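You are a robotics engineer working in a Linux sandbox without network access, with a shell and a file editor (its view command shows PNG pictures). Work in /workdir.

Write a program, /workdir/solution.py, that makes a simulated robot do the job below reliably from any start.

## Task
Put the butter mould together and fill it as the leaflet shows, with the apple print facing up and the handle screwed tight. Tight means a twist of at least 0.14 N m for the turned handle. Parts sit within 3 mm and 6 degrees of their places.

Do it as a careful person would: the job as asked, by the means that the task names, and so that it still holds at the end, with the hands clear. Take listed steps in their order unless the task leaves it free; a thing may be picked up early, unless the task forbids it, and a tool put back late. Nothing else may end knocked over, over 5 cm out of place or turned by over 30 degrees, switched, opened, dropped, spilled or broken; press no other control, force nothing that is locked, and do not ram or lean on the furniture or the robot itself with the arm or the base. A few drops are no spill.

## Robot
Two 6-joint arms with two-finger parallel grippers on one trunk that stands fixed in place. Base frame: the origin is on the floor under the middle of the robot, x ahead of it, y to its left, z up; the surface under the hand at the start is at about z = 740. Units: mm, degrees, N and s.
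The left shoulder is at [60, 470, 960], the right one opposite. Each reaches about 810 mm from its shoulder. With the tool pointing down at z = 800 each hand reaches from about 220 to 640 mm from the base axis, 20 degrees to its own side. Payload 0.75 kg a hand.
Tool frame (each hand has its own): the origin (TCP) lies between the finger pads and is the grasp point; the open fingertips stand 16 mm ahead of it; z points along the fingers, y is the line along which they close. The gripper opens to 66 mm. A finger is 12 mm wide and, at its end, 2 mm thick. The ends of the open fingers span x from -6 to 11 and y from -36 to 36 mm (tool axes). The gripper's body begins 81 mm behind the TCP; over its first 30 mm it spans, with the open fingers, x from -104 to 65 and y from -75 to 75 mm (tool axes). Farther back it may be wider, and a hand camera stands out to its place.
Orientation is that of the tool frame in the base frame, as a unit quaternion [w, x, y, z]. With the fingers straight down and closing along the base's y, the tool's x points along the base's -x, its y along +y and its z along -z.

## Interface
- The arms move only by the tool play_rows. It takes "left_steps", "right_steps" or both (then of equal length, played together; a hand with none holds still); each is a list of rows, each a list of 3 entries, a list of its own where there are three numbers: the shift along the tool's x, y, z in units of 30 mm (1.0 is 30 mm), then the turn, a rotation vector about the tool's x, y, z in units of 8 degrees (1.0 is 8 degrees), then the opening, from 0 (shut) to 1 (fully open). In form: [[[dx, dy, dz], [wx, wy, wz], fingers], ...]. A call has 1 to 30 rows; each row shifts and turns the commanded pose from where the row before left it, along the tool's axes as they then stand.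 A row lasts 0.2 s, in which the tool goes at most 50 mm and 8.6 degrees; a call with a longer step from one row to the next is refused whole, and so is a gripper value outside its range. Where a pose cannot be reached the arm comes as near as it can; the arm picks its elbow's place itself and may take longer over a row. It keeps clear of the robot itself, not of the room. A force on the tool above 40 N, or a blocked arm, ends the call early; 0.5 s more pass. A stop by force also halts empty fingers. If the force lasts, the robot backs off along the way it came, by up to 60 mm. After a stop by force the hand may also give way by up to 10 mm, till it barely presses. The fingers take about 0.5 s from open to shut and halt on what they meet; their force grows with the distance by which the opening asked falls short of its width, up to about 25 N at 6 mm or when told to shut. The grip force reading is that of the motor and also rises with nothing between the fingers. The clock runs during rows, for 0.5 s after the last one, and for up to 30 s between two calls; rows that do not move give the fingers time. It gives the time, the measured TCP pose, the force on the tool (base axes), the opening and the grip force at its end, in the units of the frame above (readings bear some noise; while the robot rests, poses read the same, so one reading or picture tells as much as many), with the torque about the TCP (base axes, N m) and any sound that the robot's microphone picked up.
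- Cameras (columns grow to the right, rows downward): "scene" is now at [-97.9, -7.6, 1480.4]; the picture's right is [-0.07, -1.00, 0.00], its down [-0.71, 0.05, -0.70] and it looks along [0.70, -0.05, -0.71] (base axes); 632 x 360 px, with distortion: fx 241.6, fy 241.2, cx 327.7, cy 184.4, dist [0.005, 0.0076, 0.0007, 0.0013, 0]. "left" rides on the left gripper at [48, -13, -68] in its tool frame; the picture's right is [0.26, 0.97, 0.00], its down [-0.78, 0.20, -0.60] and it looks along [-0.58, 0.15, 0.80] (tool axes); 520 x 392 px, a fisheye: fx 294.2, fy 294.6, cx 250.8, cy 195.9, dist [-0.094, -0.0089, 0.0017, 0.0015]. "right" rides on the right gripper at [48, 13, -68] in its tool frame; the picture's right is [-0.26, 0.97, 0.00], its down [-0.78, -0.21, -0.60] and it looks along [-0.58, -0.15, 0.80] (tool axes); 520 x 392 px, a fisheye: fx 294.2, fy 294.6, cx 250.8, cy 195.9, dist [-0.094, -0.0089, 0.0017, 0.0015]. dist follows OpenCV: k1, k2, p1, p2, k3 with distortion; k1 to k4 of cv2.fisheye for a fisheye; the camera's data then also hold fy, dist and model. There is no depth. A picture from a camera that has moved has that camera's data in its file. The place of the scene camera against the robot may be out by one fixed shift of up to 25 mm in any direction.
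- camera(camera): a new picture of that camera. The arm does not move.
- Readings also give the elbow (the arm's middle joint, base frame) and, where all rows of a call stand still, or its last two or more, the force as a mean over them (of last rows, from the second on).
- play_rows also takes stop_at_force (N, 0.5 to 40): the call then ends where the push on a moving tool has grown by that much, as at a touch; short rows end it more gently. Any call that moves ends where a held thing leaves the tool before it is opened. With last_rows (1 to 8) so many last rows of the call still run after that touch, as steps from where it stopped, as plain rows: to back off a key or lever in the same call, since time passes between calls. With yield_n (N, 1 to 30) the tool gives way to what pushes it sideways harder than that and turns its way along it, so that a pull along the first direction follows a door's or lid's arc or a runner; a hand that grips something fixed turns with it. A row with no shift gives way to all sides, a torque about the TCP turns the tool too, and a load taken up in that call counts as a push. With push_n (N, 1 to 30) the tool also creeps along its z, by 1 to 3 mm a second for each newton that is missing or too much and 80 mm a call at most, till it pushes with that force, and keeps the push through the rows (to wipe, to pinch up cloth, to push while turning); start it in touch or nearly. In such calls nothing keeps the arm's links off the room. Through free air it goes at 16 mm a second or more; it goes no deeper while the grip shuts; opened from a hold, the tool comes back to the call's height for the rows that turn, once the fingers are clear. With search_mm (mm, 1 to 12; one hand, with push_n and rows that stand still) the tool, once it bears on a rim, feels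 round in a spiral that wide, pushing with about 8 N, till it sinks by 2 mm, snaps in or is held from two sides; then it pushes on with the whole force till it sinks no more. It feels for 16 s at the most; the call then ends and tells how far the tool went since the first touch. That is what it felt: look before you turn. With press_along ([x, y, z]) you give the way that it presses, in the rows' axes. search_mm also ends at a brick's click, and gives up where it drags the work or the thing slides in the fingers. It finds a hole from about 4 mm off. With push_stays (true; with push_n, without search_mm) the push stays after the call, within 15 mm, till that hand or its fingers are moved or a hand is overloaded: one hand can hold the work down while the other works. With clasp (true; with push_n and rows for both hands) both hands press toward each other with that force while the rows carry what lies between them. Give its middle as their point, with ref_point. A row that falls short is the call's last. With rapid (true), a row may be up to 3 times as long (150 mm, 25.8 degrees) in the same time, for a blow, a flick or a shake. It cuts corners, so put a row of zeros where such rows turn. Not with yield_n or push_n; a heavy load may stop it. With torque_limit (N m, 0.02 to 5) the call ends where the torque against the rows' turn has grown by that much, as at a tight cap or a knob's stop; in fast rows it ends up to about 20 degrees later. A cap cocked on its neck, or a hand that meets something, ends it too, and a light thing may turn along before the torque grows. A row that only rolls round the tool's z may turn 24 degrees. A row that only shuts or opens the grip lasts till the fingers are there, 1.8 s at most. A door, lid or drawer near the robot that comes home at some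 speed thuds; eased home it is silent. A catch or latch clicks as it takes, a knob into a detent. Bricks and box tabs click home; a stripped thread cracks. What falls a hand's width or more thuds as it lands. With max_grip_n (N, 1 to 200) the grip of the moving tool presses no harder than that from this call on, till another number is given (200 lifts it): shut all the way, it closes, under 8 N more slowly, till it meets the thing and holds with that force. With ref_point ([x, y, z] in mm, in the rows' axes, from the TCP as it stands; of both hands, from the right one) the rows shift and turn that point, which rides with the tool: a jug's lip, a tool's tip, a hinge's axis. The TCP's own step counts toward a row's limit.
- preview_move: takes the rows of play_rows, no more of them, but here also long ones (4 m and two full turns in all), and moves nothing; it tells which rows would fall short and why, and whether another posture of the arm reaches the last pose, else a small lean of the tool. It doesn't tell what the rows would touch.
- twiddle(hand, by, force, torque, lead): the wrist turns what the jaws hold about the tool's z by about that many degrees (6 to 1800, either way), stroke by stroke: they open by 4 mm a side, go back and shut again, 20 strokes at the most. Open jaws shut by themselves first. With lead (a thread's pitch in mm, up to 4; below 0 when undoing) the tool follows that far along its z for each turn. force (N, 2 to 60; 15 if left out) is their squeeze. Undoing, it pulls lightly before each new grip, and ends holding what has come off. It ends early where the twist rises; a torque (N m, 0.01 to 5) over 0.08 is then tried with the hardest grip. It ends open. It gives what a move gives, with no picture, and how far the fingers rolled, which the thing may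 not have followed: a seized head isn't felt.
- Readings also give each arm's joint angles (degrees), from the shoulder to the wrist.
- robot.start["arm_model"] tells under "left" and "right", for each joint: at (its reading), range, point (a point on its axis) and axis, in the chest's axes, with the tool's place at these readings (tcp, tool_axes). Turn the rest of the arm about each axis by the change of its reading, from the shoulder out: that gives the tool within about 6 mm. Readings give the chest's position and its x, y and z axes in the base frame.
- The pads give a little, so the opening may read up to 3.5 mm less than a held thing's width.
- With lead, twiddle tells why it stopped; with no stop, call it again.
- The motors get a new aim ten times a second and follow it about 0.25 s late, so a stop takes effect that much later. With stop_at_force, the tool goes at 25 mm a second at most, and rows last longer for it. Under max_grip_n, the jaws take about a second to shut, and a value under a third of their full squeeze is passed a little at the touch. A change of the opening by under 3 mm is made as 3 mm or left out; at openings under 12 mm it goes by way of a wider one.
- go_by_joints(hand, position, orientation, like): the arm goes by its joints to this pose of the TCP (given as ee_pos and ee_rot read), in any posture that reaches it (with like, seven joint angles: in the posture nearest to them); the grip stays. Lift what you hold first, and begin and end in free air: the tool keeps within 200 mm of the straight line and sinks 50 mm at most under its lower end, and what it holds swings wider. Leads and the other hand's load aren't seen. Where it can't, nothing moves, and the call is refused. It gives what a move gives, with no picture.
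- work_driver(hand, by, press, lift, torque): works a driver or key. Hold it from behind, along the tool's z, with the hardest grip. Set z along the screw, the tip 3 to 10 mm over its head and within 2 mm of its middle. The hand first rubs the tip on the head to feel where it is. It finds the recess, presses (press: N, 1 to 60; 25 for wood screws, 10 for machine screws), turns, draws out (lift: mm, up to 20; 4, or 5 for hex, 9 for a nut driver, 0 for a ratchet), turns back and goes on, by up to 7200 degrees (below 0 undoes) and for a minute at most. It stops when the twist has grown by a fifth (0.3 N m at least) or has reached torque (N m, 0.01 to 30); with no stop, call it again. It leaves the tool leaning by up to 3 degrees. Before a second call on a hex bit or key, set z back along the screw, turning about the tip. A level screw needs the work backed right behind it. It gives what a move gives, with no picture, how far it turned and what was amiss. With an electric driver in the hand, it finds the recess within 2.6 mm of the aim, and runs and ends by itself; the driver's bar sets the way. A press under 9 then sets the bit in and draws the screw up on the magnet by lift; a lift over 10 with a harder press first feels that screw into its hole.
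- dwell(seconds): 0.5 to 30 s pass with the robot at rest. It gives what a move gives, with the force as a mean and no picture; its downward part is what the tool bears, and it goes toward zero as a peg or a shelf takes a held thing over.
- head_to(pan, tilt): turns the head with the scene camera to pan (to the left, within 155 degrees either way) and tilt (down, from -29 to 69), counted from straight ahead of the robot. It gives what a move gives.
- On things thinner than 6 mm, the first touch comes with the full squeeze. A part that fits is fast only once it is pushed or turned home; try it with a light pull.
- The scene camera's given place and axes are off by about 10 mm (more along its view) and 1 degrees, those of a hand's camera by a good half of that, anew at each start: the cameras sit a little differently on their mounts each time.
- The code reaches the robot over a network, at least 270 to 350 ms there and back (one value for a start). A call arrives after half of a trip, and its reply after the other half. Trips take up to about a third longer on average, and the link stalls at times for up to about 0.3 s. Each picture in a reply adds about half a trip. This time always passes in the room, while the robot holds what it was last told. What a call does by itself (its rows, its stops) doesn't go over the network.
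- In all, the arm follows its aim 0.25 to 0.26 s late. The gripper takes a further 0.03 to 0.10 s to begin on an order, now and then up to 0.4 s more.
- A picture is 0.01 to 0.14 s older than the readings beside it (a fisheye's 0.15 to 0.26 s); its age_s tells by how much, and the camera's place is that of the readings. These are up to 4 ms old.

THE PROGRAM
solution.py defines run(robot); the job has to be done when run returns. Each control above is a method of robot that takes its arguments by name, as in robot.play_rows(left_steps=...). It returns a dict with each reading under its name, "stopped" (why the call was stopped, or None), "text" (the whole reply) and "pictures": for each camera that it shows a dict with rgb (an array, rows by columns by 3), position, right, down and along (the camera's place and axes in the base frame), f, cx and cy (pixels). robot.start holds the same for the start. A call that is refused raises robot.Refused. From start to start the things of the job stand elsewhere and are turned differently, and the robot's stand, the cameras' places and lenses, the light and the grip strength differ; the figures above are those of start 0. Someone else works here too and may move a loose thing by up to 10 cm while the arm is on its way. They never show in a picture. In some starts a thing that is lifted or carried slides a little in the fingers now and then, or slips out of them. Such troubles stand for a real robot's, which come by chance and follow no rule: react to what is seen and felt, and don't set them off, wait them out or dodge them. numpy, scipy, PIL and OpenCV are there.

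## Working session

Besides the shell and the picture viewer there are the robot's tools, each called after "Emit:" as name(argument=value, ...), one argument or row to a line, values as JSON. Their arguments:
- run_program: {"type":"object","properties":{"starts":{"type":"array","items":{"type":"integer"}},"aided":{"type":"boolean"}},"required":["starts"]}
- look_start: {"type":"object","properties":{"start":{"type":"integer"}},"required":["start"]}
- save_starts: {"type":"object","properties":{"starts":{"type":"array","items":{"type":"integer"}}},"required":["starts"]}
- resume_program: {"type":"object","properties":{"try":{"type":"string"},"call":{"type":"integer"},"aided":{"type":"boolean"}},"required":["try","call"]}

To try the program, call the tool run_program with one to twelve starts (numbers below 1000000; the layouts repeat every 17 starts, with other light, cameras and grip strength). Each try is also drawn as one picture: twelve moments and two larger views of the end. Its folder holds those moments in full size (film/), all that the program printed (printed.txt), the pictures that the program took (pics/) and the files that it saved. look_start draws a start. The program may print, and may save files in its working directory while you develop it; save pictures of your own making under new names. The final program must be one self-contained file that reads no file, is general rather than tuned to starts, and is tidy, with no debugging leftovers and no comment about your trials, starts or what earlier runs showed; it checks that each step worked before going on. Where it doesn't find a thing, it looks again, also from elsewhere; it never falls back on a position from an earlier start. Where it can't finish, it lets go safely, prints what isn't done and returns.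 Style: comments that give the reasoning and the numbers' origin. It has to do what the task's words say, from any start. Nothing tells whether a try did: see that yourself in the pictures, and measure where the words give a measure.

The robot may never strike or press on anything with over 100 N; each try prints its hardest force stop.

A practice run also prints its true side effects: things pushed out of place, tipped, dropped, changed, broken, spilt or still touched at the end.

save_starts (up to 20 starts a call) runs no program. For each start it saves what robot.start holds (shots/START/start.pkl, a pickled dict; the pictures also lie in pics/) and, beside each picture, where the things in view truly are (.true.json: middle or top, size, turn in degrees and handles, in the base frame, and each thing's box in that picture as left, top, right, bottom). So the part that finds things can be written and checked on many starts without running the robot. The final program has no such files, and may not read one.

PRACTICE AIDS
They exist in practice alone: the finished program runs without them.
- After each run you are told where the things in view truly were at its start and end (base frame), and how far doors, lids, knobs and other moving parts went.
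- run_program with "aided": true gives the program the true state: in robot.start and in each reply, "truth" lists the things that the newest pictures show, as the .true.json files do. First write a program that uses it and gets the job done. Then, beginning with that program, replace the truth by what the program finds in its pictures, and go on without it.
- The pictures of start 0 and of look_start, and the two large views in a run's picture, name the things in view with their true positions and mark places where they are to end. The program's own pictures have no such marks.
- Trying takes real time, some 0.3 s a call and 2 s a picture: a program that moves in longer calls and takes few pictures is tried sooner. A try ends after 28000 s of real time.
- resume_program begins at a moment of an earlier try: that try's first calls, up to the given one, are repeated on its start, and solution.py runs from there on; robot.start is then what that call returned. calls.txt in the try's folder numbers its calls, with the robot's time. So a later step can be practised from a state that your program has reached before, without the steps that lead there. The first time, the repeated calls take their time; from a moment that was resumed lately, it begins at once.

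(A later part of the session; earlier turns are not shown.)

```bash
cd /workdir && cat src/h_job.py
```

```text
# ----------------------------------------------------------- seeing the table

def hand_pose(x, y, z, azimuth=0.0, lean=0.0):
    return shift(x, y, z) @ turn(z=azimuth) @ turn(y=-lean) @ DOWN


# Views (x, y, z, azimuth, lean) that cover the left half of the table from different sides.
SURVEY = np.array([(330, 380, 980, 0, 0), (290, 130, 980, 0, 0), (330, 200, 960, -50, 10), (490, 160, 970, 0, 0),
                   (480, 330, 960, -70, 0), (530, 400, 970, -10, 0), (400, 200, 970, 70, 0)])
PARKED = (260, 640, 1000, 40, 0)


class Bench:
    """Both arms, and what they know of the table. One arm works at a time; the other one is parked."""

    def __init__(self, robot):
        self.robot, self.world = robot, World()
        self.arms = [Arm(self.world, robot, side) for side in ("left", "right")]

    def bodies(self, kind):
        return [b for b in self.world.bodies if b.kind == kind]

    def missing(self):
        return [kind for kind, count in COUNTS.items() if len(self.bodies(kind)) < count]

    def nearest_arm(self, point):
        return self.arms[int(point[1] < 0)]

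    def mirrored(self, arm, x, y, z, azimuth, lean):
        """The joints for a pose given for the left arm."""
        k = np.sign(SHOULDER[arm.side][1])
        return within_reach(arm, hand_pose(x, k * y, z, k * azimuth, lean), 0)

    def park(self, arm):
        if not arm.parked:
            arm.travel(self.mirrored(arm, *PARKED))
            arm.parked = True

    def go(self, arm, q):
        self.park(arm.other)
        arm.parked = False
        arm.travel(q)

    def look(self, arm):
        """Takes a picture and corrects all that it shows. Returns it, and how well each body fitted."""
        picture = arm.picture()
        return picture, self.world.observe(picture)

    def views_of(self, arm, point, distances):
        """Looks at a point from straight ahead, from the left and from the right."""
        for distance, swing in zip(distances, (0, 60, -60)):
            self.go(arm, viewpoint(arm, point, distance, swing))
            yield self.look(arm)

    def scene_picture(self):
        for arm in self.arms:
            self.park(arm)
        data = self.robot.camera(camera="scene")["pictures"]["scene"]
        if self.world.scene_camera is None:
            U, _, V = np.linalg.svd(np.c_[data["right"], data["down"], data["along"]])
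            self.world.scene_camera = Frame(self.world, None, pose(U @ V, data["position"]), [15, 15, 18, 0.8, 0.8, 0.8])
        picture = Picture(data)
        self.world.mask_robot(picture)
        return picture

    def calibrate(self):
        """Each hand camera learns its place from its fingers' outlines, and each arm its offsets from the base,
        which is large and easy to find. Returns the pictures of the base."""
        self.arms[0].call("head_to", pan=0, tilt=48)
        hints = [T[0][:3, 3] for T in proposals(self.world, [self.scene_picture()], guises("base", 1)[0], True, 3)]
        hints += [np.array([x, y, TABLE]) for x, y in ((450, 0), (400, 220), (400, -220))]
        pictures = []
        for arm in self.arms:
            self.go(arm, self.mirrored(arm, *SURVEY[0]))
            for width in (30, 66):
                arm.set_opening(width)
                picture, fingers = arm.picture(mask=False), Fingers(arm.width)
                self.world.match(picture, arm.tool, lambda T: Sighting(picture, fingers, T))
            while not self.bodies("base"):
                if not hints:
                    raise Trouble("the base is not to be found")
                self.go(arm, viewpoint(arm, hints[0], 340))
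                find(self.world, [arm.picture()], guises("base", 1)[0], hints.pop(0))
            pictures += [picture for picture, _ in self.views_of(arm, self.bodies("base")[0].middle(), (340, 260, 260))]
        return pictures

    def take_stock(self, looks, pictures=(), near=None):
        """Forgets the things that the looks did not show in their places, and searches the pictures for all that lacks."""
        world, tally = self.world, collections.Counter()
        pictures = [*pictures, *(picture for picture, _ in looks)]
        for _, seen in looks:
            tally.update({body: 1 if share else -1 for body, share in seen.items() if share is not None})
        for body in list(world.bodies):
            boards = body.group()[1:] if "rack" in body.kind else []
            if sum(tally[b] for b in boards or [body]) < 0 and body.root().kind != "base" or body.kind == "base" and tally[body] < 0:
                note("lost", body.kind)
                self.forget(body)
        with world.reviewing():
            for kind in COUNTS:
                for _ in range(COUNTS[kind]):
                    lacking = COUNTS[kind] - len(self.bodies(kind))
                    if lacking and not any(find(world, pictures, group, near) for group in self.guises(kind, lacking)):
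                        break
            if not self.bodies("slate"):
                find(world, pictures, guises("slate", 1)[0], near)
        return pictures

    def forget(self, body):
        if body.kind == "base":
            self.mould = [(b.kind, inv(body.pose()) @ b.pose()) for b in body.group()]
        self.world.bodies = [b for b in self.world.bodies if not b.rides_on(body)]

    def guises(self, kind, count):
        return [self.mould] if kind == "base" else guises(kind, count) if self.bodies("base") else []

    def survey(self, pictures=()):
        """Looks over the whole table, and again from shifted places as long as something lacks."""
        for offset in ((0, 0, 0, 0, 0), (-40, 50, -30, 25, 10), (30, -40, -40, -25, 15)):
            looks = []
            for arm in sorted(self.arms, key=lambda arm: arm.parked):
                for view in SURVEY + offset:
                    self.go(arm, self.mirrored(arm, *view))
                    looks.append(self.look(arm))
            scene = self.scene_picture()
            for base in self.bodies("base"):
                self.world.see(scene, base)
            pictures = self.take_stock(looks, [scene, *pictures])
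            with self.world.reviewing():
                map_table(self.world, pictures)
            if not self.missing():
                return
            pictures = []
        raise Trouble("not to be found: " + ", ".join(self.missing()))


# ---------------------------------------------------------------- single acts

class Hands(Bench):
    """Picking up, setting down, sliding and fitting. Each act raises Trouble unless it is seen or felt to work."""

    def locate(self, picture, body):
        """Matches a body, allowing for a nudge to it or to what it stands in, and for an arm that reads worse than usual."""
        def loosen(play):
            picture.arm.tool.loosen(min(play, 3) * np.array([1, 1, 1, 0.15, 0.15, 0.15]))
            body.root().loosen(play * ON_TABLE * [1, 1, 1, 1, 1, 0.7], axes=pose(None, body.root().middle()))
            if body.parent:
                body.loosen(min(play, 2) * np.array([0.5, 0.5, 0.3, 1.5, 1.5, 0.5]))

        return self.world.follow(picture, body, loosen, (0, 3, 10), 0.75)

    def confirm(self, arm, body):
        """Takes a picture, which has to show the body about where it is expected."""
        picture, was = arm.picture(), inv(arm.pose()) @ body.pose()
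        share = self.locate(picture, body)
        note("confirm", body.kind, share, unstep(inv(was) @ inv(arm.pose()) @ body.pose()))
        self.world.observe(picture, skip=body)
        if not share:
            raise Trouble(f"the {body.kind} is not where it was")

    def check_hold(self, arm):
        """Measures how the part sits in the fingers, between which it may have slid or swung."""
        def loosen(play):
            arm.held.loosen(play * np.array([1, 0, 1, 0, 1.3, 0]) + [0, 0.1, 0, 0.2, 0, 0.2], axes=arm.pose())

        if arm.width < arm.grip.width - 5:
            raise Trouble(f"the {arm.held.kind} has slipped out")
        picture = arm.picture()
        share = self.world.follow(picture, arm.held, loosen, (0.7, 4, 10), 0.93)
        note("hold", share, unstep(inv(arm.held.local @ arm.grip.after)))
        if not share:
            raise Trouble(f"the {arm.held.kind} is not seen in the hand")
        return picture

    def reach_for(self, arm, body, grip):
        """Brings the open fingers down round a part, steering by the hand's camera."""
        def above(height):
            return shift(z=height) @ body.pose() @ grip.before

        arm.opening = grip.gape
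        self.go(arm, arm.joints_for(above(APPROACH)))
        if body.kind == "handle":
            body.loosen([3, 3, 0, 0, 0, 3], axes=pose(None, body.middle()))  # it rolls
        self.confirm(arm, body)
        top = apply(body.pose(), body.shape.points)[:, 2].max() - apply(above(0), (3.5, 0, 16))[2]
        arm.settle(above(min(top + 10, APPROACH)))
        self.confirm(arm, body)
        arm.settle(above(0), 2.0, 2)
        note("at grip", unstep(inv(above(0)) @ arm.pose()))
        if np.linalg.norm((arm.pose() - above(0))[:3, 3]) > 5:
            raise Trouble(f"the fingers do not get down to the {body.kind}")

    def shut_on(self, arm, body):
        # Butter dents from 7 N on.
        arm.set_opening(0, max_grip_n=5.5 if body.kind == "butter" else 200)
        note("gripped", arm.width, arm.reply[arm.side + "_gripper_force"])

    def pick(self, arm, body, grip):
        self.reach_for(arm, body, grip)
        self.shut_on(arm, body)
        if not -4 < arm.width - grip.width < 3:
            raise Trouble(f"the {body.kind} is not square between the fingers")
        # The pads square the part up and centre it; along them it stays where it was.
        support = body.root()
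        body.attach(arm.tool)
        body.local = step(unstep(body.local @ grip.before) * [1, 0, 1, 0, 1, 0]) @ inv(grip.after)
        body.loosen(np.array([1.0, 0.5, 1.0, 1.0, 1.5, 1.0]) * (2 if grip.skew else 1), [1, 0, 1, 0, 1, 0], arm.pose())
        arm.held, arm.grip = body, grip
        if support is not body:
            support.loosen((1.5 + abs(grip.skew) / 2) * ON_TABLE)
        arm.settle(shift(z=30) @ arm.pose(), 3.0, 4)  # the base's weight alone pulls the arm down by 25 mm
        self.check_hold(arm)

    def withdraw(self, arm):
        """Opens the fingers a little and takes them straight up."""
        arm.held = None
        if arm.opening < arm.width + 5:
            arm.set_opening(arm.width + 11)
        arm.settle(shift(z=APPROACH) @ arm.pose(), 4.0, 2)

    def set_down(self, arm, goal):
        """Stands the held part on the table."""
        def above(height):
            return shift(z=height) @ goal @ inv(body.local)

        body = arm.held
        self.go(arm, arm.joints_for(above(25)))
        self.check_hold(arm)
        arm.settle(above(8), 2.0)
        arm.line(above(-4), 2)
        if body.pose()[2, 3] > goal[2, 3] + 2:
            arm.line(above(-8), 2)
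        note("set down", unstep(inv(goal) @ body.pose()))
        body.attach(None)
        body.set_pose(shift(*(body.pose() - goal)[:2, 3]) @ goal)
        body.loosen(2.5 * ON_TABLE, [1, 1, 0, 0, 0, 1], pose(None, body.middle()))
        self.withdraw(arm)
        self.confirm(arm, body)

    def carry(self, arm, body, grip, goal):
        self.pick(arm, body, grip)
        self.set_down(arm, goal)

    def slide(self, arm, body, grip, goal):
        """Slides a thing, and the rack that it may stand in, along the table."""
        self.reach_for(arm, body, grip)
        if grip.width:
            self.shut_on(arm, body)
        start, end = (shift(z=0 if grip.width else -7) @ T for T in (arm.pose(), goal @ grip.after))
        arm.line(start)
        arm.line(end, 3, start)
        root = body.root()
        root.set_pose(goal @ inv(body.pose()) @ root.pose())
        root.loosen(4 * ON_TABLE, axes=pose(None, root.middle()))
        self.withdraw(arm)
        self.confirm(arm, body)

    def check_mould(self, arm):
        """Measures the held part and the mould under it in one picture."""
        picture, base = self.check_hold(arm), self.bodies("base")[0]
        seen = self.world.observe(picture, skip=arm.held)
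        shares = {body: seen[body] for body in base.group() if seen.get(body) is not None}
        note("mould", [(b.kind, round(float(s), 2)) for b, s in shares.items()])
        if shares and not any(shares.values()):
            if not any(self.locate(picture, body) for body in shares):
                raise Trouble("the mould is not where it was")
            self.world.observe(picture, skip=arm.held)

    def lower_into(self, arm, seat, entry, drop):
        """Lowers the held part until it is so much (drop) above its seat; at entry it first meets other parts."""
        def above(height):
            return shift(z=height) @ seat() @ inv(body.local)

        def miss():
            return unstep(inv(seat()) @ body.pose())

        body, base = arm.held, self.bodies("base")[0]
        self.go(arm, arm.joints_for(above(entry + 25)))
        for _ in range(3):
            self.check_mould(arm)
            note("wait", miss())
            for height in (entry + 10, entry + 5):
                arm.settle(above(height), 0.8)
                self.check_mould(arm)
                note("hover", miss())
            # Friction may keep the hand 5 mm behind its command; more than that, and the part bears on a rim.
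            while height > drop - 3 and miss()[2] < height + 7:
                height = max(height - 11, drop - 4)
                arm.line(above(height), 2)
                note("down", height, miss(), np.array(arm.reply[arm.side + "_force"]))
            if miss()[2] > drop + 2 and body.kind != "butter":
                arm.feel_in(8, 4)
            self.shaken(base)
            self.check_mould(arm)
            note("end", miss())
            if miss()[2] < drop + 3:
                return
            arm.line(above(entry + 15), 3)
        raise Trouble(f"the {body.kind} does not go in")

    def shaken(self, base):
        """After a push the mould may have slid a little, and its parts within their play."""
        base.loosen(0.7 * ON_TABLE)
        for part in base.group()[1:]:
            part.loosen([0.3, 0.3, 0.05, 0.3, 0.1, 0.1])
```

```bash
cd /workdir && cat src/i_steps.py dev/x_4.py dev/b.sh dev/note.py dev/rec.py
```

```text
# ------------------------------------------------------------------- the job

# The leaflet's steps. Each kind's seats on the base: their places along it and their height; how far above
# its seat a part first meets others; and how far above it the fingers have to let go, since they do not
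# fit between the walls and the butter or the pressing board.
Fit = collections.namedtuple("Fit", "places height entry drop")
FITS = {
    "print": Fit([0], 24, 9, 0),
    "side": Fit([0], 14, 22, 0),
    "end": Fit([-56.9, 56.9], 24, 66, 0),
    "clamp": Fit([-74.35, 74.35], 65, 25, 0),
    "butter": Fit([0], 36, 54, 23),
    "press": Fit([0], 80, 10, 4),
    "handle": Fit([0], 95.5, 15, 12),
}
EASY = 3.0  # a transfer that costs less than this is made at once


class Job(Hands):
    """Decides what to do next from what is on the table now, so that it can go on after any mishap."""

    def __init__(self, robot):
        super().__init__(robot)
        self.mould, self.site, self.tight = guises("base", 1)[0], None, False

    @property
    def base(self):
        return self.bodies("base")[0]

    def seats(self, kind):
        """The poses that a kind of part may take, in the base's axes: for each place both ways round."""
        fit, placed = FITS[kind], self.base.group()
        sides = sorted((b.local for b in placed if b.kind == "side"), key=lambda T: T[1, 3])
        if kind == "side":
            return np.array([turn(z=a) @ shift(y=-35.8, z=fit.height) for a in (0, 0, 180, 180)])
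        seats = [shift(x, 0, fit.height) for x in fit.places]
        if kind == "handle":
            seats = [b.local @ shift(z=15.5) for b in placed if b.kind == "press"] or seats
        elif len(sides) == 2 and kind != "print":
            # The sides have a millimetre of play, and their grooves and notches with them.
            pairs = [(apply(sides[0], (x, 0, 70)), apply(sides[1], (-x, 0, 70))) for x in fit.places]
            seats = [shift(*(a + b)[:2] / 2, fit.height) @ turn(z=(heading(b - a) - 90) * (len(pairs) > 1)) for a, b in pairs]
        return np.array([seat @ turn(z=a) for seat in seats for a in (0, 180)])

    def seat_of(self, body):
        """The number of the place that the body is seated in, or None. The fits themselves bound it sideways."""
        for k, seat in enumerate(self.seats(body.kind) if body.parent is self.base else ()):
            if (np.abs(unstep(inv(seat) @ body.local)) < [5, 5, 2.8, 5, 5, 360 if body.kind == "handle" else 6]).all():
                return k // 2

    def open_seats(self, kind):
        filled = [self.seat_of(body) for body in self.bodies(kind)]
        return [k for k in range(2 * COUNTS[kind]) if k // 2 not in filled]

    def spots(self, body, worth, margin=30):
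        """Free places on the table for a body, and what each costs; worth(poses) is the cost of going on from there."""
        level = np.array([flat(x, y, yaw) for x in range(260, 580, 30) for y in range(-450, 451, 30) for yaw in range(0, 360, 30)])
        found = []
        for poses in (level @ group[0][1] for group in guises(body.kind, 1) if len(group) == 1):
            poses = poses[gaps(body, poses, self.world.bodies) > margin]
            with supposing(self.base, self.base.pose() if self.site is None else self.site):
                poses = poses[gaps(body, poses, [self.base]) > 60]
            cost = worth(poses) + np.linalg.norm(poses[:, :3, 3] - body.middle(), axis=1) / 300
            best = np.argsort(cost)[:300]
            found.append((poses[best], cost[best]))
        return [np.concatenate(column) for column in zip(*found)]

    def slides(self, root):
        """Poses to which a thing can be slid without meeting others. A rack stays within 42 mm and 24 degrees of its home."""
        start, rack = root.pose(), "rack" in root.kind
        middle = root.middle()
        poses = np.array([shift(*middle) @ turn(z=way) @ shift(far) @ turn(z=spin - way) @ shift(*-middle) @ start
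                          for far in ((10, 25, 40) if rack else (25, 50, 80, 120)) for way in range(0, 360, 30)
                          for spin in ((0, -12, 12, -23, 23) if rack else (0, -20, 20, -40, 40))])
        if rack:
            moved = np.array([unstep(inv(root.home) @ T) for T in poses])
            poses = poses[(np.linalg.norm(moved[:, :2], axis=1) < 42) & (np.abs(moved[:, 5]) < 24)]
        ways = np.array([between(start, T, 4) for T in poses]).reshape(-1, 4, 4)
        room = gaps(root, np.vstack([[start], ways]), self.world.bodies)
        return poses[room[1:].reshape(-1, 4).min(1) >= min(room[0], 10)]

    def bring_nearer(self, body, grips, goals, rise, direct):
        """Carries or slides a part to where it is easier to take, if that beats the direct cost. Returns whether it did."""
        def worth(poses):
            # Where it is still out of reach, nearer is better.
            far = np.min([np.linalg.norm(poses[:, :3, 3] - shoulder, axis=1) for shoulder in SHOULDER.values()], 0)
            onward = onward_cost(self.arms, grips, poses, goals, rise)
            if body.kind == "handle" and grips is SCREWING_GRIPS:
                upright = np.array([flat(400, y, yaw) for y in (-250, 250) for yaw in range(0, 360, 60)])
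                onward = np.where(poses[:, 2, 2] > 0.9, onward, 3 + onward_cost(self.arms, GRIPS["handle"], poses, upright))
            return 1 + np.minimum(onward, 15 + np.maximum(far - 500, 0) / 8)

        root, options = body.root(), []
        if root is body or root is self.base:
            spots, cost = self.spots(body, worth)
            options.append((best_transfer(self.world, body, GRIPS[body.kind], spots, cost), self.carry, body, spots))
        if root is body or "rack" in root.kind:
            slides = self.slides(root) @ inv(root.pose())
            cost = worth(slides @ body.pose()) + (2 if root is body else 0)
            for member in root.group()[root is not body:]:
                holds, poses = GRIPS[member.kind] + SLIDING_GRIPS.get(member.kind, []), slides @ member.pose()
                options.append((best_transfer(self.world, member, holds, poses, cost), self.slide, member, poses))
        (cost, arm, grip, k), act, member, poses = min(options, key=lambda option: option[0][0])
        note("nearer", body.kind, direct, cost, act.__name__, arm and (arm.side, unstep(inv(member.pose()) @ poses[k]), grip.skew))
        if cost >= 1.3 * direct:
            return False
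        act(arm, member, grip, poses[k])
        return True

    def prepare_site(self):
        """Gets the base to where both arms work well on it, with room round it. Returns whether anything was to do."""
        base = self.base
        if self.site is not None and np.linalg.norm((base.pose() - self.site)[:3, 3]) < 12 and abs(base.pose()[:3, 0] @ self.site[:3, 0]) > 0.99:
            if gaps(base, base.pose()[None], self.world.bodies)[0] > 8:
                return False
        sites = np.array([base.pose()] + [flat(x, y, yaw) for x in range(300, 400, 20) for y in range(-60, 61, 20)
                                          for yaw in range(0, 180, 15)])
        cost = 1.5 * (np.arange(len(sites)) > 0)
        for kind, fit in FITS.items():
            grips = [g for g in (SCREWING_GRIPS if kind == "handle" else GRIPS[kind]) if g.cost < 1]
            after, price = np.array([g.after for g in grips]), np.array([g.cost for g in grips])
            arms = {self.nearest_arm(b.middle()) for b in self.bodies(kind)}
            for arm, seat in itertools.product(arms, self.seats(kind)[::2]):
                cost += (price + reach_cost(arm, sites[:, None] @ seat @ after, fit.entry + 25)).min(1) / (2 * len(arms))
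        # The print board goes on first; the other parts have to be picked up beside the standing walls.
        movable = [b for b in self.world.bodies if b.kind in FITS and b.parent is None]
        near = np.array([gaps(base, sites, [b]) < (12 if b.kind == "print" else 35) for b in movable])
        fixed = gaps(base, sites, [b for b in self.world.bodies if b not in movable]) < 10
        fixed[0] = False
        k = np.argmin(cost + 1.5 * near.sum(0) + 1000 * fixed)
        self.site = sites[k]
        note("site", k, unstep(sites[k])[[0, 1, 5]], cost[k], [b.kind for b, n in zip(movable, near[:, k]) if n])
        for body in itertools.compress(movable, near[:, k]):
            grips = SCREWING_GRIPS if body.kind == "handle" else GRIPS[body.kind]
            if self.bring_nearer(body, grips, self.site @ self.seats(body.kind), FITS[body.kind].entry + 25, np.inf):
                return True
            raise Trouble(f"the {body.kind} cannot be cleared away")
        if k == 0:
            return False
        goals = np.array([self.site, self.site @ turn(z=180)])
        cost, arm, grip, k = best_transfer(self.world, base, GRIPS["base"], goals)
        if arm:
            self.carry(arm, base, grip, goals[k])
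        elif not self.bring_nearer(base, GRIPS["base"], goals, APPROACH, np.inf):
            raise Trouble("the base is out of reach")
        return True

    def deliver(self, kind):
        """Fits one more part of a kind, or does what has to come first."""
        fit, numbers = FITS[kind], self.open_seats(kind)
        grips, rise = SCREWING_GRIPS if kind == "handle" else GRIPS[kind], fit.entry + 25 - fit.drop
        goals = self.base.pose() @ self.seats(kind)[numbers] @ shift(z=fit.drop)
        plans = [(best_transfer(self.world, b, grips, goals, 0, rise), b) for b in self.bodies(kind) if self.seat_of(b) is None]
        # The harder board comes first, while the other one can still serve to slide their rack by.
        for (cost, arm, grip, k), body in sorted(plans, key=lambda plan: -plan[0][0]):
            note("plan", kind, cost, arm and (arm.side, unstep(grip.after), grip.skew))
            if cost > EASY and self.bring_nearer(body, grips, goals, rise, cost):
                return
            if arm:
                self.pick(arm, body, grip)
                return self.fit(arm, lambda: self.base.pose() @ self.seats(kind)[numbers[k]])
        raise Trouble(f"the {kind} is out of reach")

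    def fit(self, arm, seat):
        body, fit = arm.held, FITS[arm.held.kind]
        self.lower_into(arm, seat, fit.entry, fit.drop)
        if body.kind == "handle":
            checkpoint(self)
            raise SystemExit
        # Let go, the part settles somewhere between where it was held and its seat.
        miss = unstep(inv(seat()) @ body.pose())
        body.attach(self.base)
        body.set_pose(seat() @ step(miss * [0.5, 0.5, 0, 0, 0, 0.5]))
        body.loosen([1, 1, 1.5, 1, 1, 1], 0)
        self.withdraw(arm)
        self.confirm(arm, body)
        note("seated", body.kind, unstep(inv(seat()) @ body.pose()))
        if self.seat_of(body) is None:
            raise Trouble(f"the {body.kind} is not seated")

    def advance(self):
        """Does the next thing that is to be done. Returns False when nothing is left."""
        if len(self.base.group()) == 1 and self.prepare_site():
            return True
        self.site = None
        for kind in FITS:
            if self.open_seats(kind):
                self.deliver(kind)
                return True
        return False

    def recover(self):
        """After a mishap: frees the hand, then looks where things are now."""
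        arm = min(self.arms, key=lambda arm: arm.parked)
        body, place = arm.held, np.r_[arm.pose()[:2, 3], TABLE + 20]
        if body and arm.width > arm.grip.width - 5:
            arm.settle(shift(z=np.clip(TABLE + 110 - body.pose()[2, 3], 0, 80)) @ arm.pose(), 4.0)
            spots, cost = self.spots(body, lambda poses: reach_cost(arm, poses @ inv(body.local)))
            for goal in spots[np.argsort(cost)[:np.isfinite(cost).sum()]]:
                tool = goal @ inv(body.local)
                with supposing(body, goal):
                    room = crowding(self.world, tool, arm.width + 5)
                if room < 0.3:
                    return self.set_down(arm, goal)
        if body:
            self.forget(body)
        self.withdraw(arm)
        self.take_stock(list(self.views_of(arm, place, (300, 260, 260))), near=place)
        if self.missing():
            self.survey()
RESUME=None
def checkpoint(J):
    if not hasattr(J.robot,"_r") or type(J.robot._r).__name__=="Fake": return
    W=J.world;r=J.robot;J.robot=None
    for a in J.arms: a.robot=None;a.reply={k:v for k,v in a.reply.items() if k!='pictures'}
    class P(_pickle.Pickler):
        def persistent_id(s,o):
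            if isinstance(o,type) and o.__name__ in globals() and globals()[o.__name__] is o: return ('g',o.__name__)
            if isinstance(o,Shape): return ('s',[k for k,v in SHAPES.items() if v is o][0])
    P(open(f'ck{len(r.log)-1+OFFSET}.pkl','wb')).dump(J)
    J.robot=r
    for a in J.arms: a.robot=r
OFFSET=0
def restore(robot,path):
    global OFFSET
    class U(_pickle.Unpickler):
        def persistent_load(s,i): return globals()[i[1]] if i[0]=='g' else SHAPES[i[1]]
    J=U(open(path,'rb')).load();J.robot=robot;OFFSET=int(path.split('ck')[-1][:-4])
    for a in J.arms: a.robot=robot
    return J
def run(robot):
    global ROBOT
    ROBOT=robot=Recorder(robot)
    try:
        if RESUME: J=restore(robot,RESUME)
        else: J=Job(robot);J.survey(J.calibrate())
        shaken=False
        for n in range(4):
            try:
                if shaken: J.recover()
                while True:
                    checkpoint(J)
                    if not J.advance(): return
            except Trouble as e: note('TROUBLE',e);shaken=True
    except (Trouble,SystemExit) as e: note('END',e)
    finally: robot.dump()
cd /workdir && python dev/build.py dev/rec.py dev/note.py dev/x_4.py && python -m py_compile solution.py
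np.set_printoptions(suppress=True,linewidth=170,precision=1)
def _f(x):
    if isinstance(x,(float,np.floating)): return round(float(x),2)
    if isinstance(x,dict): return ' '.join(f'{k}:{_f(v)}' for k,v in x.items())
    if isinstance(x,tuple): return ' '.join(str(_f(v)) for v in x)
    if isinstance(x,np.ndarray): return '['+' '.join(f'{v:.1f}' for v in x.ravel())+']'
    return x
ROBOT=None
def note(*a):
    line=' '.join(str(v) for v in [f'[{len(ROBOT.log)-1+globals().get("OFFSET",0) if ROBOT else 0}]',*[_f(x) for x in a]])
    real=ROBOT is not None and type(ROBOT._r).__name__!="Fake"
    if real: open('notes.txt','a').write(line+'\n')
    if not real or str(a[0]).isupper(): print(line[:150])
import pickle as _pickle
class Recorder:
    def __init__(s,robot):
        s._r=robot;s.start=robot.start;s.Refused=robot.Refused;s.log=[('start',{},dict(robot.start))];s.truth=robot.start.get('truth')
    def __getattr__(s,name):
        f=getattr(s._r,name)
        def g(**kw):
            r=f(**kw);s.log.append((name,kw,dict(r)))
            if r.get('truth'): s.truth=r['truth']
            return r
        return g
    def dump(s):
        out=[]
        for n,kw,r in s.log:
            r=dict(r)
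            if r.get('pictures'):
                r['pictures']={k:{**p,'rgb':cv2.imencode('.png',np.asarray(p['rgb']))[1]} for k,p in r['pictures'].items()}
            out.append((n,kw,r))
        _pickle.dump(out,open('log.pkl','wb'))
```

```bash
cd /workdir && cat src/c_vision.py src/d_world.py
```

```text
# ------------------------------------------------------------------ pictures

class Picture:
    """One camera picture with its lens model and the colour maps that the search works on."""

    def __init__(self, data, arm=None):
        self.arm, self.joints = arm, arm and arm.q.copy()
        self.focal, self.centre = np.array([data["f"], data["fy"]]), np.array([data["cx"], data["cy"]])
        self.lens, self.fisheye = data["dist"], data["model"] == "fisheye"
        self.rgb = cv2.GaussianBlur(np.asarray(data["rgb"], np.float32), (0, 0), 0.6)
        self.size = np.array(self.rgb.shape[1::-1])
        self.blocked = self.rgb.max(2) < 6  # the black corners of a fisheye; the robot is added later
        r, g, b = cv2.split(self.rgb)
        # Warmth is counted from the blue table's own, which takes out the colour cast: then slate
        # shows 0.12, the racks 0.19, wood and butter over 0.28. Green tells butter from wood.
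        warmth, green = (r - b) / (r + b + 20), (g - b) / np.maximum(r - b, 10)
        blue = warmth[warmth < -0.04]
        warmth = warmth - (np.median(blue) if blue.size > 0.03 * r.size else -0.11)
        table, warm, yellow = 1 - ramp(warmth, 0.03, 0.08), ramp(warmth, 0.17, 0.3), ramp(green, 0.57, 0.68)
        bright = self.rgb.max(2) / np.percentile(self.rgb.max(2), 75)
        self.maps = {"wood": warm * (1 - yellow), "butter": warm * yellow, "table": table,
                     "grey": (1 - table) * (1 - ramp(warmth, 0.22, 0.34)),
                     "dark": (1 - warm) * (1 - ramp(bright, 0.4, 0.65)), "shade": np.log(self.rgb.mean(2) + 12) * 3}
        self.slopes = {}

    def project(self, P):
        """Pixels of points given in the camera's axes (OpenCV's two lens models)."""
        k, xy = self.lens, P[..., :2]
        if self.fisheye:
            r = np.hypot(P[..., 0], P[..., 1]) + 1e-9
            angle = np.minimum(np.arctan2(r, P[..., 2]), 1.4)
            xy = xy * (angle * np.polyval([*k[3::-1], 1], angle ** 2) / r)[..., None]
        else:
            xy = xy / np.maximum(P[..., 2:], 1.0)
            r = np.minimum((xy * xy).sum(-1, keepdims=True), 9.0)
            xy = xy * (1 + r * (k[0] + r * k[1]) + 2 * (xy @ [k[3], k[2]])[..., None]) + r * [k[3], k[2]]
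        return xy * self.focal + self.centre

    def sample(self, image, uv, outside=0.0):
        """The image's values at pixels of shape (..., n, 2)."""
        grid = uv.reshape(-1, uv.shape[-2], 2).astype(np.float32)
        values = cv2.remap(image, grid, None, cv2.INTER_LINEAR, borderValue=(outside,) * 4)
        return values.reshape(uv.shape[:-1] + image.shape[2:])

    def clear(self, uv):
        """Which pixels lie well inside the picture and are not covered by the robot."""
        i = np.clip(uv, 0, self.size - 1).astype(int)
        return ((uv > 5) & (uv < self.size - 6)).all(-1) & ~self.blocked[i[..., 1], i[..., 0]]

    def slope(self, name, blur):
        """Gradient of a colour map, scaled so that a full step gives 1 at any blur."""
        if (name, blur) not in self.slopes:
            gy, gx = np.gradient(cv2.GaussianBlur(self.maps[name].astype(np.float32), (0, 0), blur))
            self.slopes[name, blur] = np.dstack([gx, gy]) * np.float32(2.5 * np.hypot(blur, 0.8))
        return self.slopes[name, blur]

    def find_edges(self, uv, normal, spread):
        """How far along each normal the likeliest edge lies, in pixels, and how sure it is (0 to 1)."""
        k = np.arange(-int(2.5 * spread) - 2.5, int(2.5 * spread) + 2.6, 0.5)
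        lines = uv[:, None] + k[:, None] * normal[:, None]
        along = (normal[:, ::-1] * [1, -1])[:, None]
        colours = sum(self.sample(self.rgb, lines + j * along) for j in (-1.5, -0.5, 0.5, 1.5)) / 4
        change = np.linalg.norm(colours[:, 3:] - colours[:, :-3], axis=2)
        contrast = change / (np.linalg.norm(colours[:, 3:] + colours[:, :-3], axis=2) / 2 + 30)
        before, here, after, contrast, k = change[:, :-2], change[:, 1:-1], change[:, 2:], contrast[:, 1:-1], k[2:-3] + 0.25
        sure = (here >= before) & (here > after) & (contrast > 0.025)  # 2.5 % is above the grain
        sure = sure * contrast ** 2 / (contrast ** 2 + 0.06 ** 2)
        best = np.arange(len(uv)), (sure * np.exp(-0.5 * (k / spread) ** 2)).argmax(1)
        between = 0.25 * (before - after)[best] / np.minimum((before - 2 * here + after)[best], -1e-6)
        return k[best[1]] + np.clip(between, -0.25, 0.25), sure[best]


class Sighting:
    """The edges of a shape that a picture should show when the shape has pose T in the camera's axes."""

    def __init__(self, picture, shape, T, others=()):
        self.picture, self.shape = picture, shape
        columns = shape.outline(inv(T)[:3, 3])
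        P = apply(T, np.vstack([columns[0], shape.skin]))
        seen = picture.clear(picture.project(P)) & (P[:, 2] > 0.35 * np.linalg.norm(P, axis=1))
        n = len(columns[0])
        for other, U in others:
            i = np.nonzero(seen[:n] if other is shape and U is T else seen)[0]
            seen[i] = ~other.hides(inv(U)[:3, 3], apply(inv(U), P[i]))
        self.points, self.along, self.out, self.edge = (c[seen[:n]] for c in columns)
        self.skin, self.in_view = shape.skin[seen[n:]], seen[n:].mean()

    def linearise(self, T):
        """Pixels and normals of the edge points, and how the pixels move with a small step of T."""
        P, R, project = apply(T, self.points), T[:3, :3], self.picture.project
        uv = project(P)
        move = np.stack([(project(P + 0.01 * R[:, i]) - uv) / 0.01 for i in range(3)], -1)
        normal = unit(np.einsum("nij,nj->ni", move, self.along))[:, ::-1] * [1, -1]
        normal *= np.where(np.einsum("ni,nij,nj->n", normal, move, self.out) < 0, -1, 1)[:, None]
        return uv, normal, np.concatenate([move, np.radians(np.cross(self.points[:, None], move))], -1)

    def search(self, T, cov, random, by_colour):
        """The step from T, drawn from its covariance, that lays the edges best on the picture's.

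        Against the table the part's colour leads it best; wood on wood shows in shade only.
        """
        picture, colour = self.picture, self.shape.colour
        values, vectors = np.linalg.eigh(cov)
        root, x = vectors * np.sqrt(np.maximum(values, 0)), np.zeros(6)
        pick = random.permutation(len(self.points))[:160]
        rim = self.out[pick].any(1)
        _, normal, J = (c[pick] for c in self.linearise(T))
        spread = np.sqrt(((J @ root) ** 2).sum((1, 2)).mean())
        draws = random.normal(size=(int(np.clip(150 * spread, 300, 2500)) * (1 if by_colour else 2), 6)) * 1.2
        for blur in [b for b in ((8, 4, 2) if by_colour else (2,)) if b < 0.6 * spread] + [2, 1, 1, 1]:
            steps = draws @ root.T
            R = Rotation.from_rotvec(steps[:, 3:], degrees=True).as_matrix()
            uv = picture.project(apply(T, self.points[pick] @ R.transpose(0, 2, 1) + steps[:, None, :3]))
            # Across the silhouette the part's colour has to end; inner edges only change in shade.
            score = np.clip(-(picture.sample(picture.slope(colour, blur), uv) * normal).sum(-1), -0.3, 0.8) * rim * by_colour
            if blur <= 2:
                score = score + 0.6 * np.tanh(np.abs((picture.sample(picture.slope("shade", blur), uv) * normal).sum(-1)) * 2)
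            elite = draws[np.argsort(0.004 * (draws ** 2).sum(1) - score.mean(1))[:20]]
            x = root @ elite[0]
            scatter = (random.normal(size=(280, 20)) @ (elite - elite.mean(0))) / 7
            draws = np.vstack([elite, elite[random.integers(10, size=280)] + scatter
                               + random.normal(size=(280, 6)) * 0.3 * blur / max(spread, 1)])
        return x

    def refine(self, T, cov, x):
        """Gauss-Newton from step x. Gives the step, the picture's information on it and the share of edges found."""
        for spread in (2.0, 1.4, 1.0, 1.0):
            uv, normal, J = self.linearise(T @ step(x))
            J = np.einsum("ni,nij->nj", normal, J)
            offset, sure = self.picture.find_edges(uv, normal, spread)
            offset, previous = offset + J @ x, x
            for _ in range(3):
                miss = offset - J @ x
                weight = sure / (1 + (miss / (0.6 * spread)) ** 2) ** 2 * np.where(self.out.any(1), 1.0, 0.5)
                # An edge's points share its error (about 0.3 pixel), so a long edge counts little more than a short one.
                weight /= 0.3 ** 2 * (2 + 0.5 * np.bincount(self.edge, weight)[self.edge])
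                information, pull = J.T @ (J * weight[:, None]), J.T @ (weight * offset)
                x = cov @ np.linalg.solve(np.eye(6) + information @ cov, pull)
        found = np.minimum(2 * sure, 1) * (np.abs(offset - J @ x) < 1.1)
        share = np.average(found, weights=np.where(self.out.any(1), 1.0, 0.5))
        return x, information, pull, share * ramp(self.colour_share(T @ step(x)), 0.2, 0.7)

    def colour_share(self, T):
        """The share of the part's surface that shows its colour."""
        uv = self.picture.project(apply(T, self.skin))
        return self.picture.sample(self.picture.maps[self.shape.colour], uv[None]).mean() if len(uv) else 1.0


# ----------------------------------------------------------------- estimator
# The arms read several degrees off, and the fits leave about a millimetre of play. So one Kalman
# filter carries everything that is uncertain: each arm's joint offsets, each camera's mount and
# each part's pose, as a tree of frames. Every picture corrects all of them together.

class Frame:
    """A pose relative to a parent frame (None: the room), with six uncertain numbers."""

    def __init__(self, world, parent, local, sigma):
        self.world, self.parent, self.local = world, parent, local
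        self.slot = slice(len(world.cov), len(world.cov) + 6)
        world.frames.append(self)
        world.cov = np.pad(world.cov, (0, 6))
        world.cov[self.slot, self.slot] = np.diag(np.square(sigma))

    def pose(self):
        return self.local if self.parent is None else self.parent.pose() @ self.local

    def own_motion(self):
        return adjoint(self.pose())

    def motion(self):
        """How this frame moves in the room with each of the filter's numbers."""
        G = np.zeros((6, len(self.world.cov))) if self.parent is None else self.parent.motion()
        G[:, self.slot] = self.own_motion()
        return G

    def relative(self, other):
        """How this frame moves against another (None: the room), in its own axes."""
        return adjoint(inv(self.pose())) @ (self.motion() - (0 if other is None else other.motion()))

    def correct(self, x):
        self.local = self.local @ step(x)

    def loosen(self, sigma, keep=1.0, axes=None):
        """Adds uncertainty along the given axes (a pose in the room); keep is the share of the old error that stays."""
        A = np.eye(6) if axes is None else adjoint(inv(self.pose()) @ axes)
        F, cov = A @ np.diag(np.ones(6) * keep) @ np.linalg.inv(A), self.world.cov
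        cov[self.slot] = F @ cov[self.slot]
        cov[:, self.slot] = cov[:, self.slot] @ F.T
        cov[self.slot, self.slot] += A @ np.diag(np.square(sigma)) @ A.T

    def set_pose(self, T):
        self.local = T if self.parent is None else inv(self.parent.pose()) @ T

    def attach(self, parent):
        """From now on this frame moves with another one."""
        T, F = self.pose(), np.eye(len(self.world.cov))
        F[self.slot] = self.relative(parent)
        self.world.cov = F @ self.world.cov @ F.T
        self.parent = parent
        self.set_pose(T)

    def rides_on(self, other):
        return self is other or (self.parent is not None and self.parent.rides_on(other))

    def group(self):
        """The bodies that move with this frame, itself first if it is one."""
        return sorted((b for b in self.world.bodies if b.rides_on(self)), key=lambda b: b is not self)


class Joints(Frame):
    """The end of an arm; its uncertain numbers are the offsets of the six joint readings."""

    def __init__(self, world, parent, side, q):
        super().__init__(world, parent, chain(side, q)[0], [1.0, 0.8, 0.8, 2.5, 2.5, 2.5])
        self.side, self.q, self.offset = side, q, np.zeros(6)

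    def own_motion(self):
        _, points, axes = chain(self.side, self.q + self.offset)
        return adjoint(self.parent.pose()) @ np.vstack([np.radians(np.cross(points, axes)).T, axes.T])

    def correct(self, x):
        self.offset = self.offset + x
        self.local = chain(self.side, self.q + self.offset)[0]


class Body(Frame):
    def __init__(self, world, kind, parent, local, sigma):
        super().__init__(world, parent, local, sigma)
        self.kind, self.shape, self.home = kind, SHAPES[kind], self.pose()
        world.bodies.append(self)

    def middle(self):
        return apply(self.pose(), self.shape.middle)

    def root(self):
        """The rack or the base that this body stands in; else the body itself."""
        return self.parent if isinstance(self.parent, Body) else self


class Linkage:
    """The frames of one arm: its foot, its joints, the tool and the camera on it."""

    # The cameras' nominal mounts, from the poses that come with their pictures.
    MOUNT = {"left": (47.362, -12.531, -67.542, -31.157, -23.953, 72.406),
             "right": (47.593, 12.637, -68.495, -25.668, -33.379, 100.801)}
    DRIFT = np.array([0.7, 0.7, 0.7, 0.17, 0.17, 0.17])  # what fixed joint offsets leave unexplained

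    def __init__(self, world, side, q):
        self.world, self.side, self.width = world, side, 66.0
        self.foot = Frame(world, None, np.eye(4), [9.0, 3.0, 2.5, 0.25, 0.35, 0.1])
        self.joints = Joints(world, self.foot, side, q)
        self.tool = Frame(world, self.joints, np.eye(4), self.DRIFT)
        self.camera = Frame(world, self.tool, step(self.MOUNT[side]), [5, 5, 5, 0.4, 0.4, 0.4])
        world.arms.append(self)

    @property
    def q(self):
        return self.joints.q

    @property
    def other(self):
        return self.world.arms[self is self.world.arms[0]]

    def moved_to(self, q):
        """Takes new joint readings. The unexplained part of the error is forgotten over some 25 degrees of travel."""
        keep = np.exp(-np.linalg.norm((q - self.q) * [1, 1, 1, 0.5, 0.5, 0.5]) / 25 - 0.01)
        self.joints.q = q
        self.joints.correct(np.zeros(6))
        self.tool.local = step(keep * unstep(self.tool.local))
        self.tool.loosen(self.DRIFT * np.sqrt(1 - keep ** 2), keep)

    def joints_for(self, T):
        """The readings at which the tool truly has pose T (or each pose of a stack)."""
        return solve_joints(self.side, inv(self.foot.local) @ T @ inv(self.tool.local)) - self.joints.offset

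    def pose_at(self, q):
        """The tool's true pose at the readings q."""
        return self.foot.local @ chain(self.side, q + self.joints.offset)[0] @ self.tool.local

    def hulls(self):
        """The arm as convex clouds of points in the room."""
        T, points = self.tool.pose(), chain(self.side, self.q)[1]
        palm = np.array([(x, y, z) for x in (-60, 0, 70) for y in (-75, 0, 75) for z in (-81, -130)])
        ball = 55 * np.vstack([np.eye(3), -np.eye(3)])
        links = [(points[0], points[2]), (points[2], points[3]), (points[3], apply(T, (0, 0, -120)))]
        return ([apply(T, h) for h in Fingers(self.width).hulls()],
                [apply(T, palm)] + [(np.linspace(a, b, 5)[:, None] + ball).reshape(-1, 3) for a, b in links])


class World:
    def __init__(self):
        self.cov, self.frames, self.bodies, self.arms = np.zeros((0, 0)), [], [], []
        self.random = np.random.default_rng(0)
        self.scene_camera = None
        self.relief = np.zeros(GRID.shape[:2])  # heights of unknown things on the table

    def save(self):
        return self.cov.copy(), list(self.bodies), [(f, dict(f.__dict__)) for f in self.frames]

    def restore(self, saved):
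        self.cov, self.bodies, self.frames = saved[0].copy(), list(saved[1]), [f for f, _ in saved[2]]
        for frame, state in saved[2]:
            frame.__dict__.update(state)

    def camera_of(self, picture):
        """The picture's camera, with its arm set back to where it was at the time."""
        if picture.arm is None:
            return self.scene_camera
        if not np.array_equal(picture.arm.q, picture.joints):
            picture.arm.moved_to(picture.joints)
        return picture.arm.camera

    @contextlib.contextmanager
    def reviewing(self):
        """Old pictures set the arms back; this brings them up to date afterwards."""
        now = [arm.q for arm in self.arms]
        yield
        for arm, q in zip(self.arms, now):
            arm.moved_to(q)

    def mask_robot(self, picture):
        to_camera, mask = inv(self.camera_of(picture).pose()), picture.blocked.astype(np.uint8)
        for arm in self.arms:
            fingers, rest = arm.hulls()
            for hull in fingers if arm is picture.arm else fingers + rest:
                P = apply(to_camera, hull)
                P = P[P[:, 2] > -0.2 * np.linalg.norm(P, axis=1)] if arm is picture.arm else P[P[:, 2] > 20]
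                if len(P) > 2:
                    cv2.fillConvexPoly(mask, cv2.convexHull(picture.project(P).round().astype(np.int32)), 1)
        picture.blocked = cv2.dilate(mask, cv2.getStructuringElement(cv2.MORPH_ELLIPSE, (9, 9))) > 0

    def absorb(self, H, information, pull):
        """The Kalman update for a measurement of the six numbers H x, given in information form."""
        gain = self.cov @ H.T @ np.linalg.inv(np.eye(6) + information @ H @ self.cov @ H.T)
        x = gain @ pull
        cov = self.cov - gain @ information @ H @ self.cov
        self.cov = (cov + cov.T) / 2
        for frame in self.frames:
            frame.correct(x[frame.slot])

    def sighting(self, picture, shape, T, ignore=()):
        """What the picture should show of a shape at T (camera's axes), among the known bodies."""
        to_camera, others = inv(self.camera_of(picture).pose()), [(shape, T)]
        here = apply(T, shape.middle)
        for body in self.bodies:
            U = to_camera @ body.pose()
            there = apply(U, body.shape.middle)
            apart = np.arccos(np.clip(unit(here) @ unit(there), -1, 1))
            if body not in ignore and apart < 1.6 * (shape.radius / np.linalg.norm(here) + body.shape.radius / np.linalg.norm(there)):
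                others.append((body.shape, U))
        return Sighting(picture, shape, T, others)

    def match(self, picture, frame, sight, least=0.55, present=False):
        """Fits a frame's shape to the picture and, if it fits, corrects the filter.

        sight(T) gives the Sighting for a pose; present says that the thing is known to be in view.
        Returns the share of edges found; None if too little is in view.
        """
        camera = self.camera_of(picture)
        T, H = inv(camera.pose()) @ frame.pose(), frame.relative(camera)
        cov, seen = H @ self.cov @ H.T, sight(T)
        if len(seen.points) < 20:
            return None
        _, normal, J = seen.linearise(T)
        spread = np.sqrt(np.einsum("nij,jk,nik->n", J, cov, J).mean())  # in pixels
        # A search over 5 pixels and 3 mm wide can mistake one edge for another unless most of the shape is in view.
        wide = spread > 5 and np.trace(cov[:3, :3]) + np.trace(cov[3:, 3:]) * np.radians(seen.shape.radius / 2) ** 2 > 3 ** 2
        doubtful = wide and not present
        fits = [seen.refine(T, cov, np.zeros(6))] if spread < 12 or present else []
        if spread > 1.2 and (not doubtful or seen.in_view >= 0.5):
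            for by_colour in (True, False, False) if present and wide else (True, False) if present else (True,):
                x = seen.search(T, cov, self.random, by_colour)
                there = sight(T @ step(x))
                if len(there.points) >= 20:
                    fits.append(there.refine(T, cov, x))
        if not fits:
            return None
        x, information, pull, share = max(fits, key=lambda fit: fit[3])
        if doubtful:
            if seen.in_view < 0.5 and share < 0.8:
                return None
            least = max(least, 0.7)
        if share >= least:
            self.absorb(H, information, pull)
            if np.abs(x).max() > 1.5:
                # A large correction is not linear in the filter's numbers: make the rest of it as well.
                H = frame.relative(camera)
                rest = unstep(inv(inv(camera.pose()) @ frame.pose()) @ T @ step(x))
                x = self.cov @ H.T @ np.linalg.solve(H @ self.cov @ H.T + 1e-6 * np.eye(6), rest)
                for f in self.frames:
                    f.correct(x[f.slot])
        return share if share >= least else 0.0 if seen.in_view > 0.25 else None

    def see(self, picture, body, least=0.55, present=False):
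        return self.match(picture, body, lambda T: self.sighting(picture, body.shape, T, [body]), least, present)

    def follow(self, picture, body, loosen, plays, enough):
        """Matches a body that may have moved. loosen(play) widens the search for each of the plays in turn, until
        the fit is good enough; a wider search has to fit clearly better. Returns the share of edges found."""
        before, best = self.save(), (0.0, 0.0, None)
        for k, play in enumerate(plays):
            loosen(play)
            share = self.see(picture, body, 0.55 + 0.06 * k, present=True) or 0.0
            if share - 0.05 * k > best[0]:
                best = share - 0.05 * k, share, self.save()
            self.restore(before)
            if best[1] >= enough:
                break
        self.restore(best[2] or before)
        return best[1]

    def observe(self, picture, skip=None):
        """Matches all bodies near enough to be measured, the largest in the picture first."""
        eye = self.camera_of(picture).pose()[:3, 3]
        size = {b: b.shape.radius / np.linalg.norm(b.middle() - eye) for b in self.bodies}
        near = [b for b in self.bodies if np.linalg.norm(b.middle() - eye) < 520 and b is not skip]
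        return {b: self.see(picture, b) for b in sorted(near, key=size.get, reverse=True)}
```

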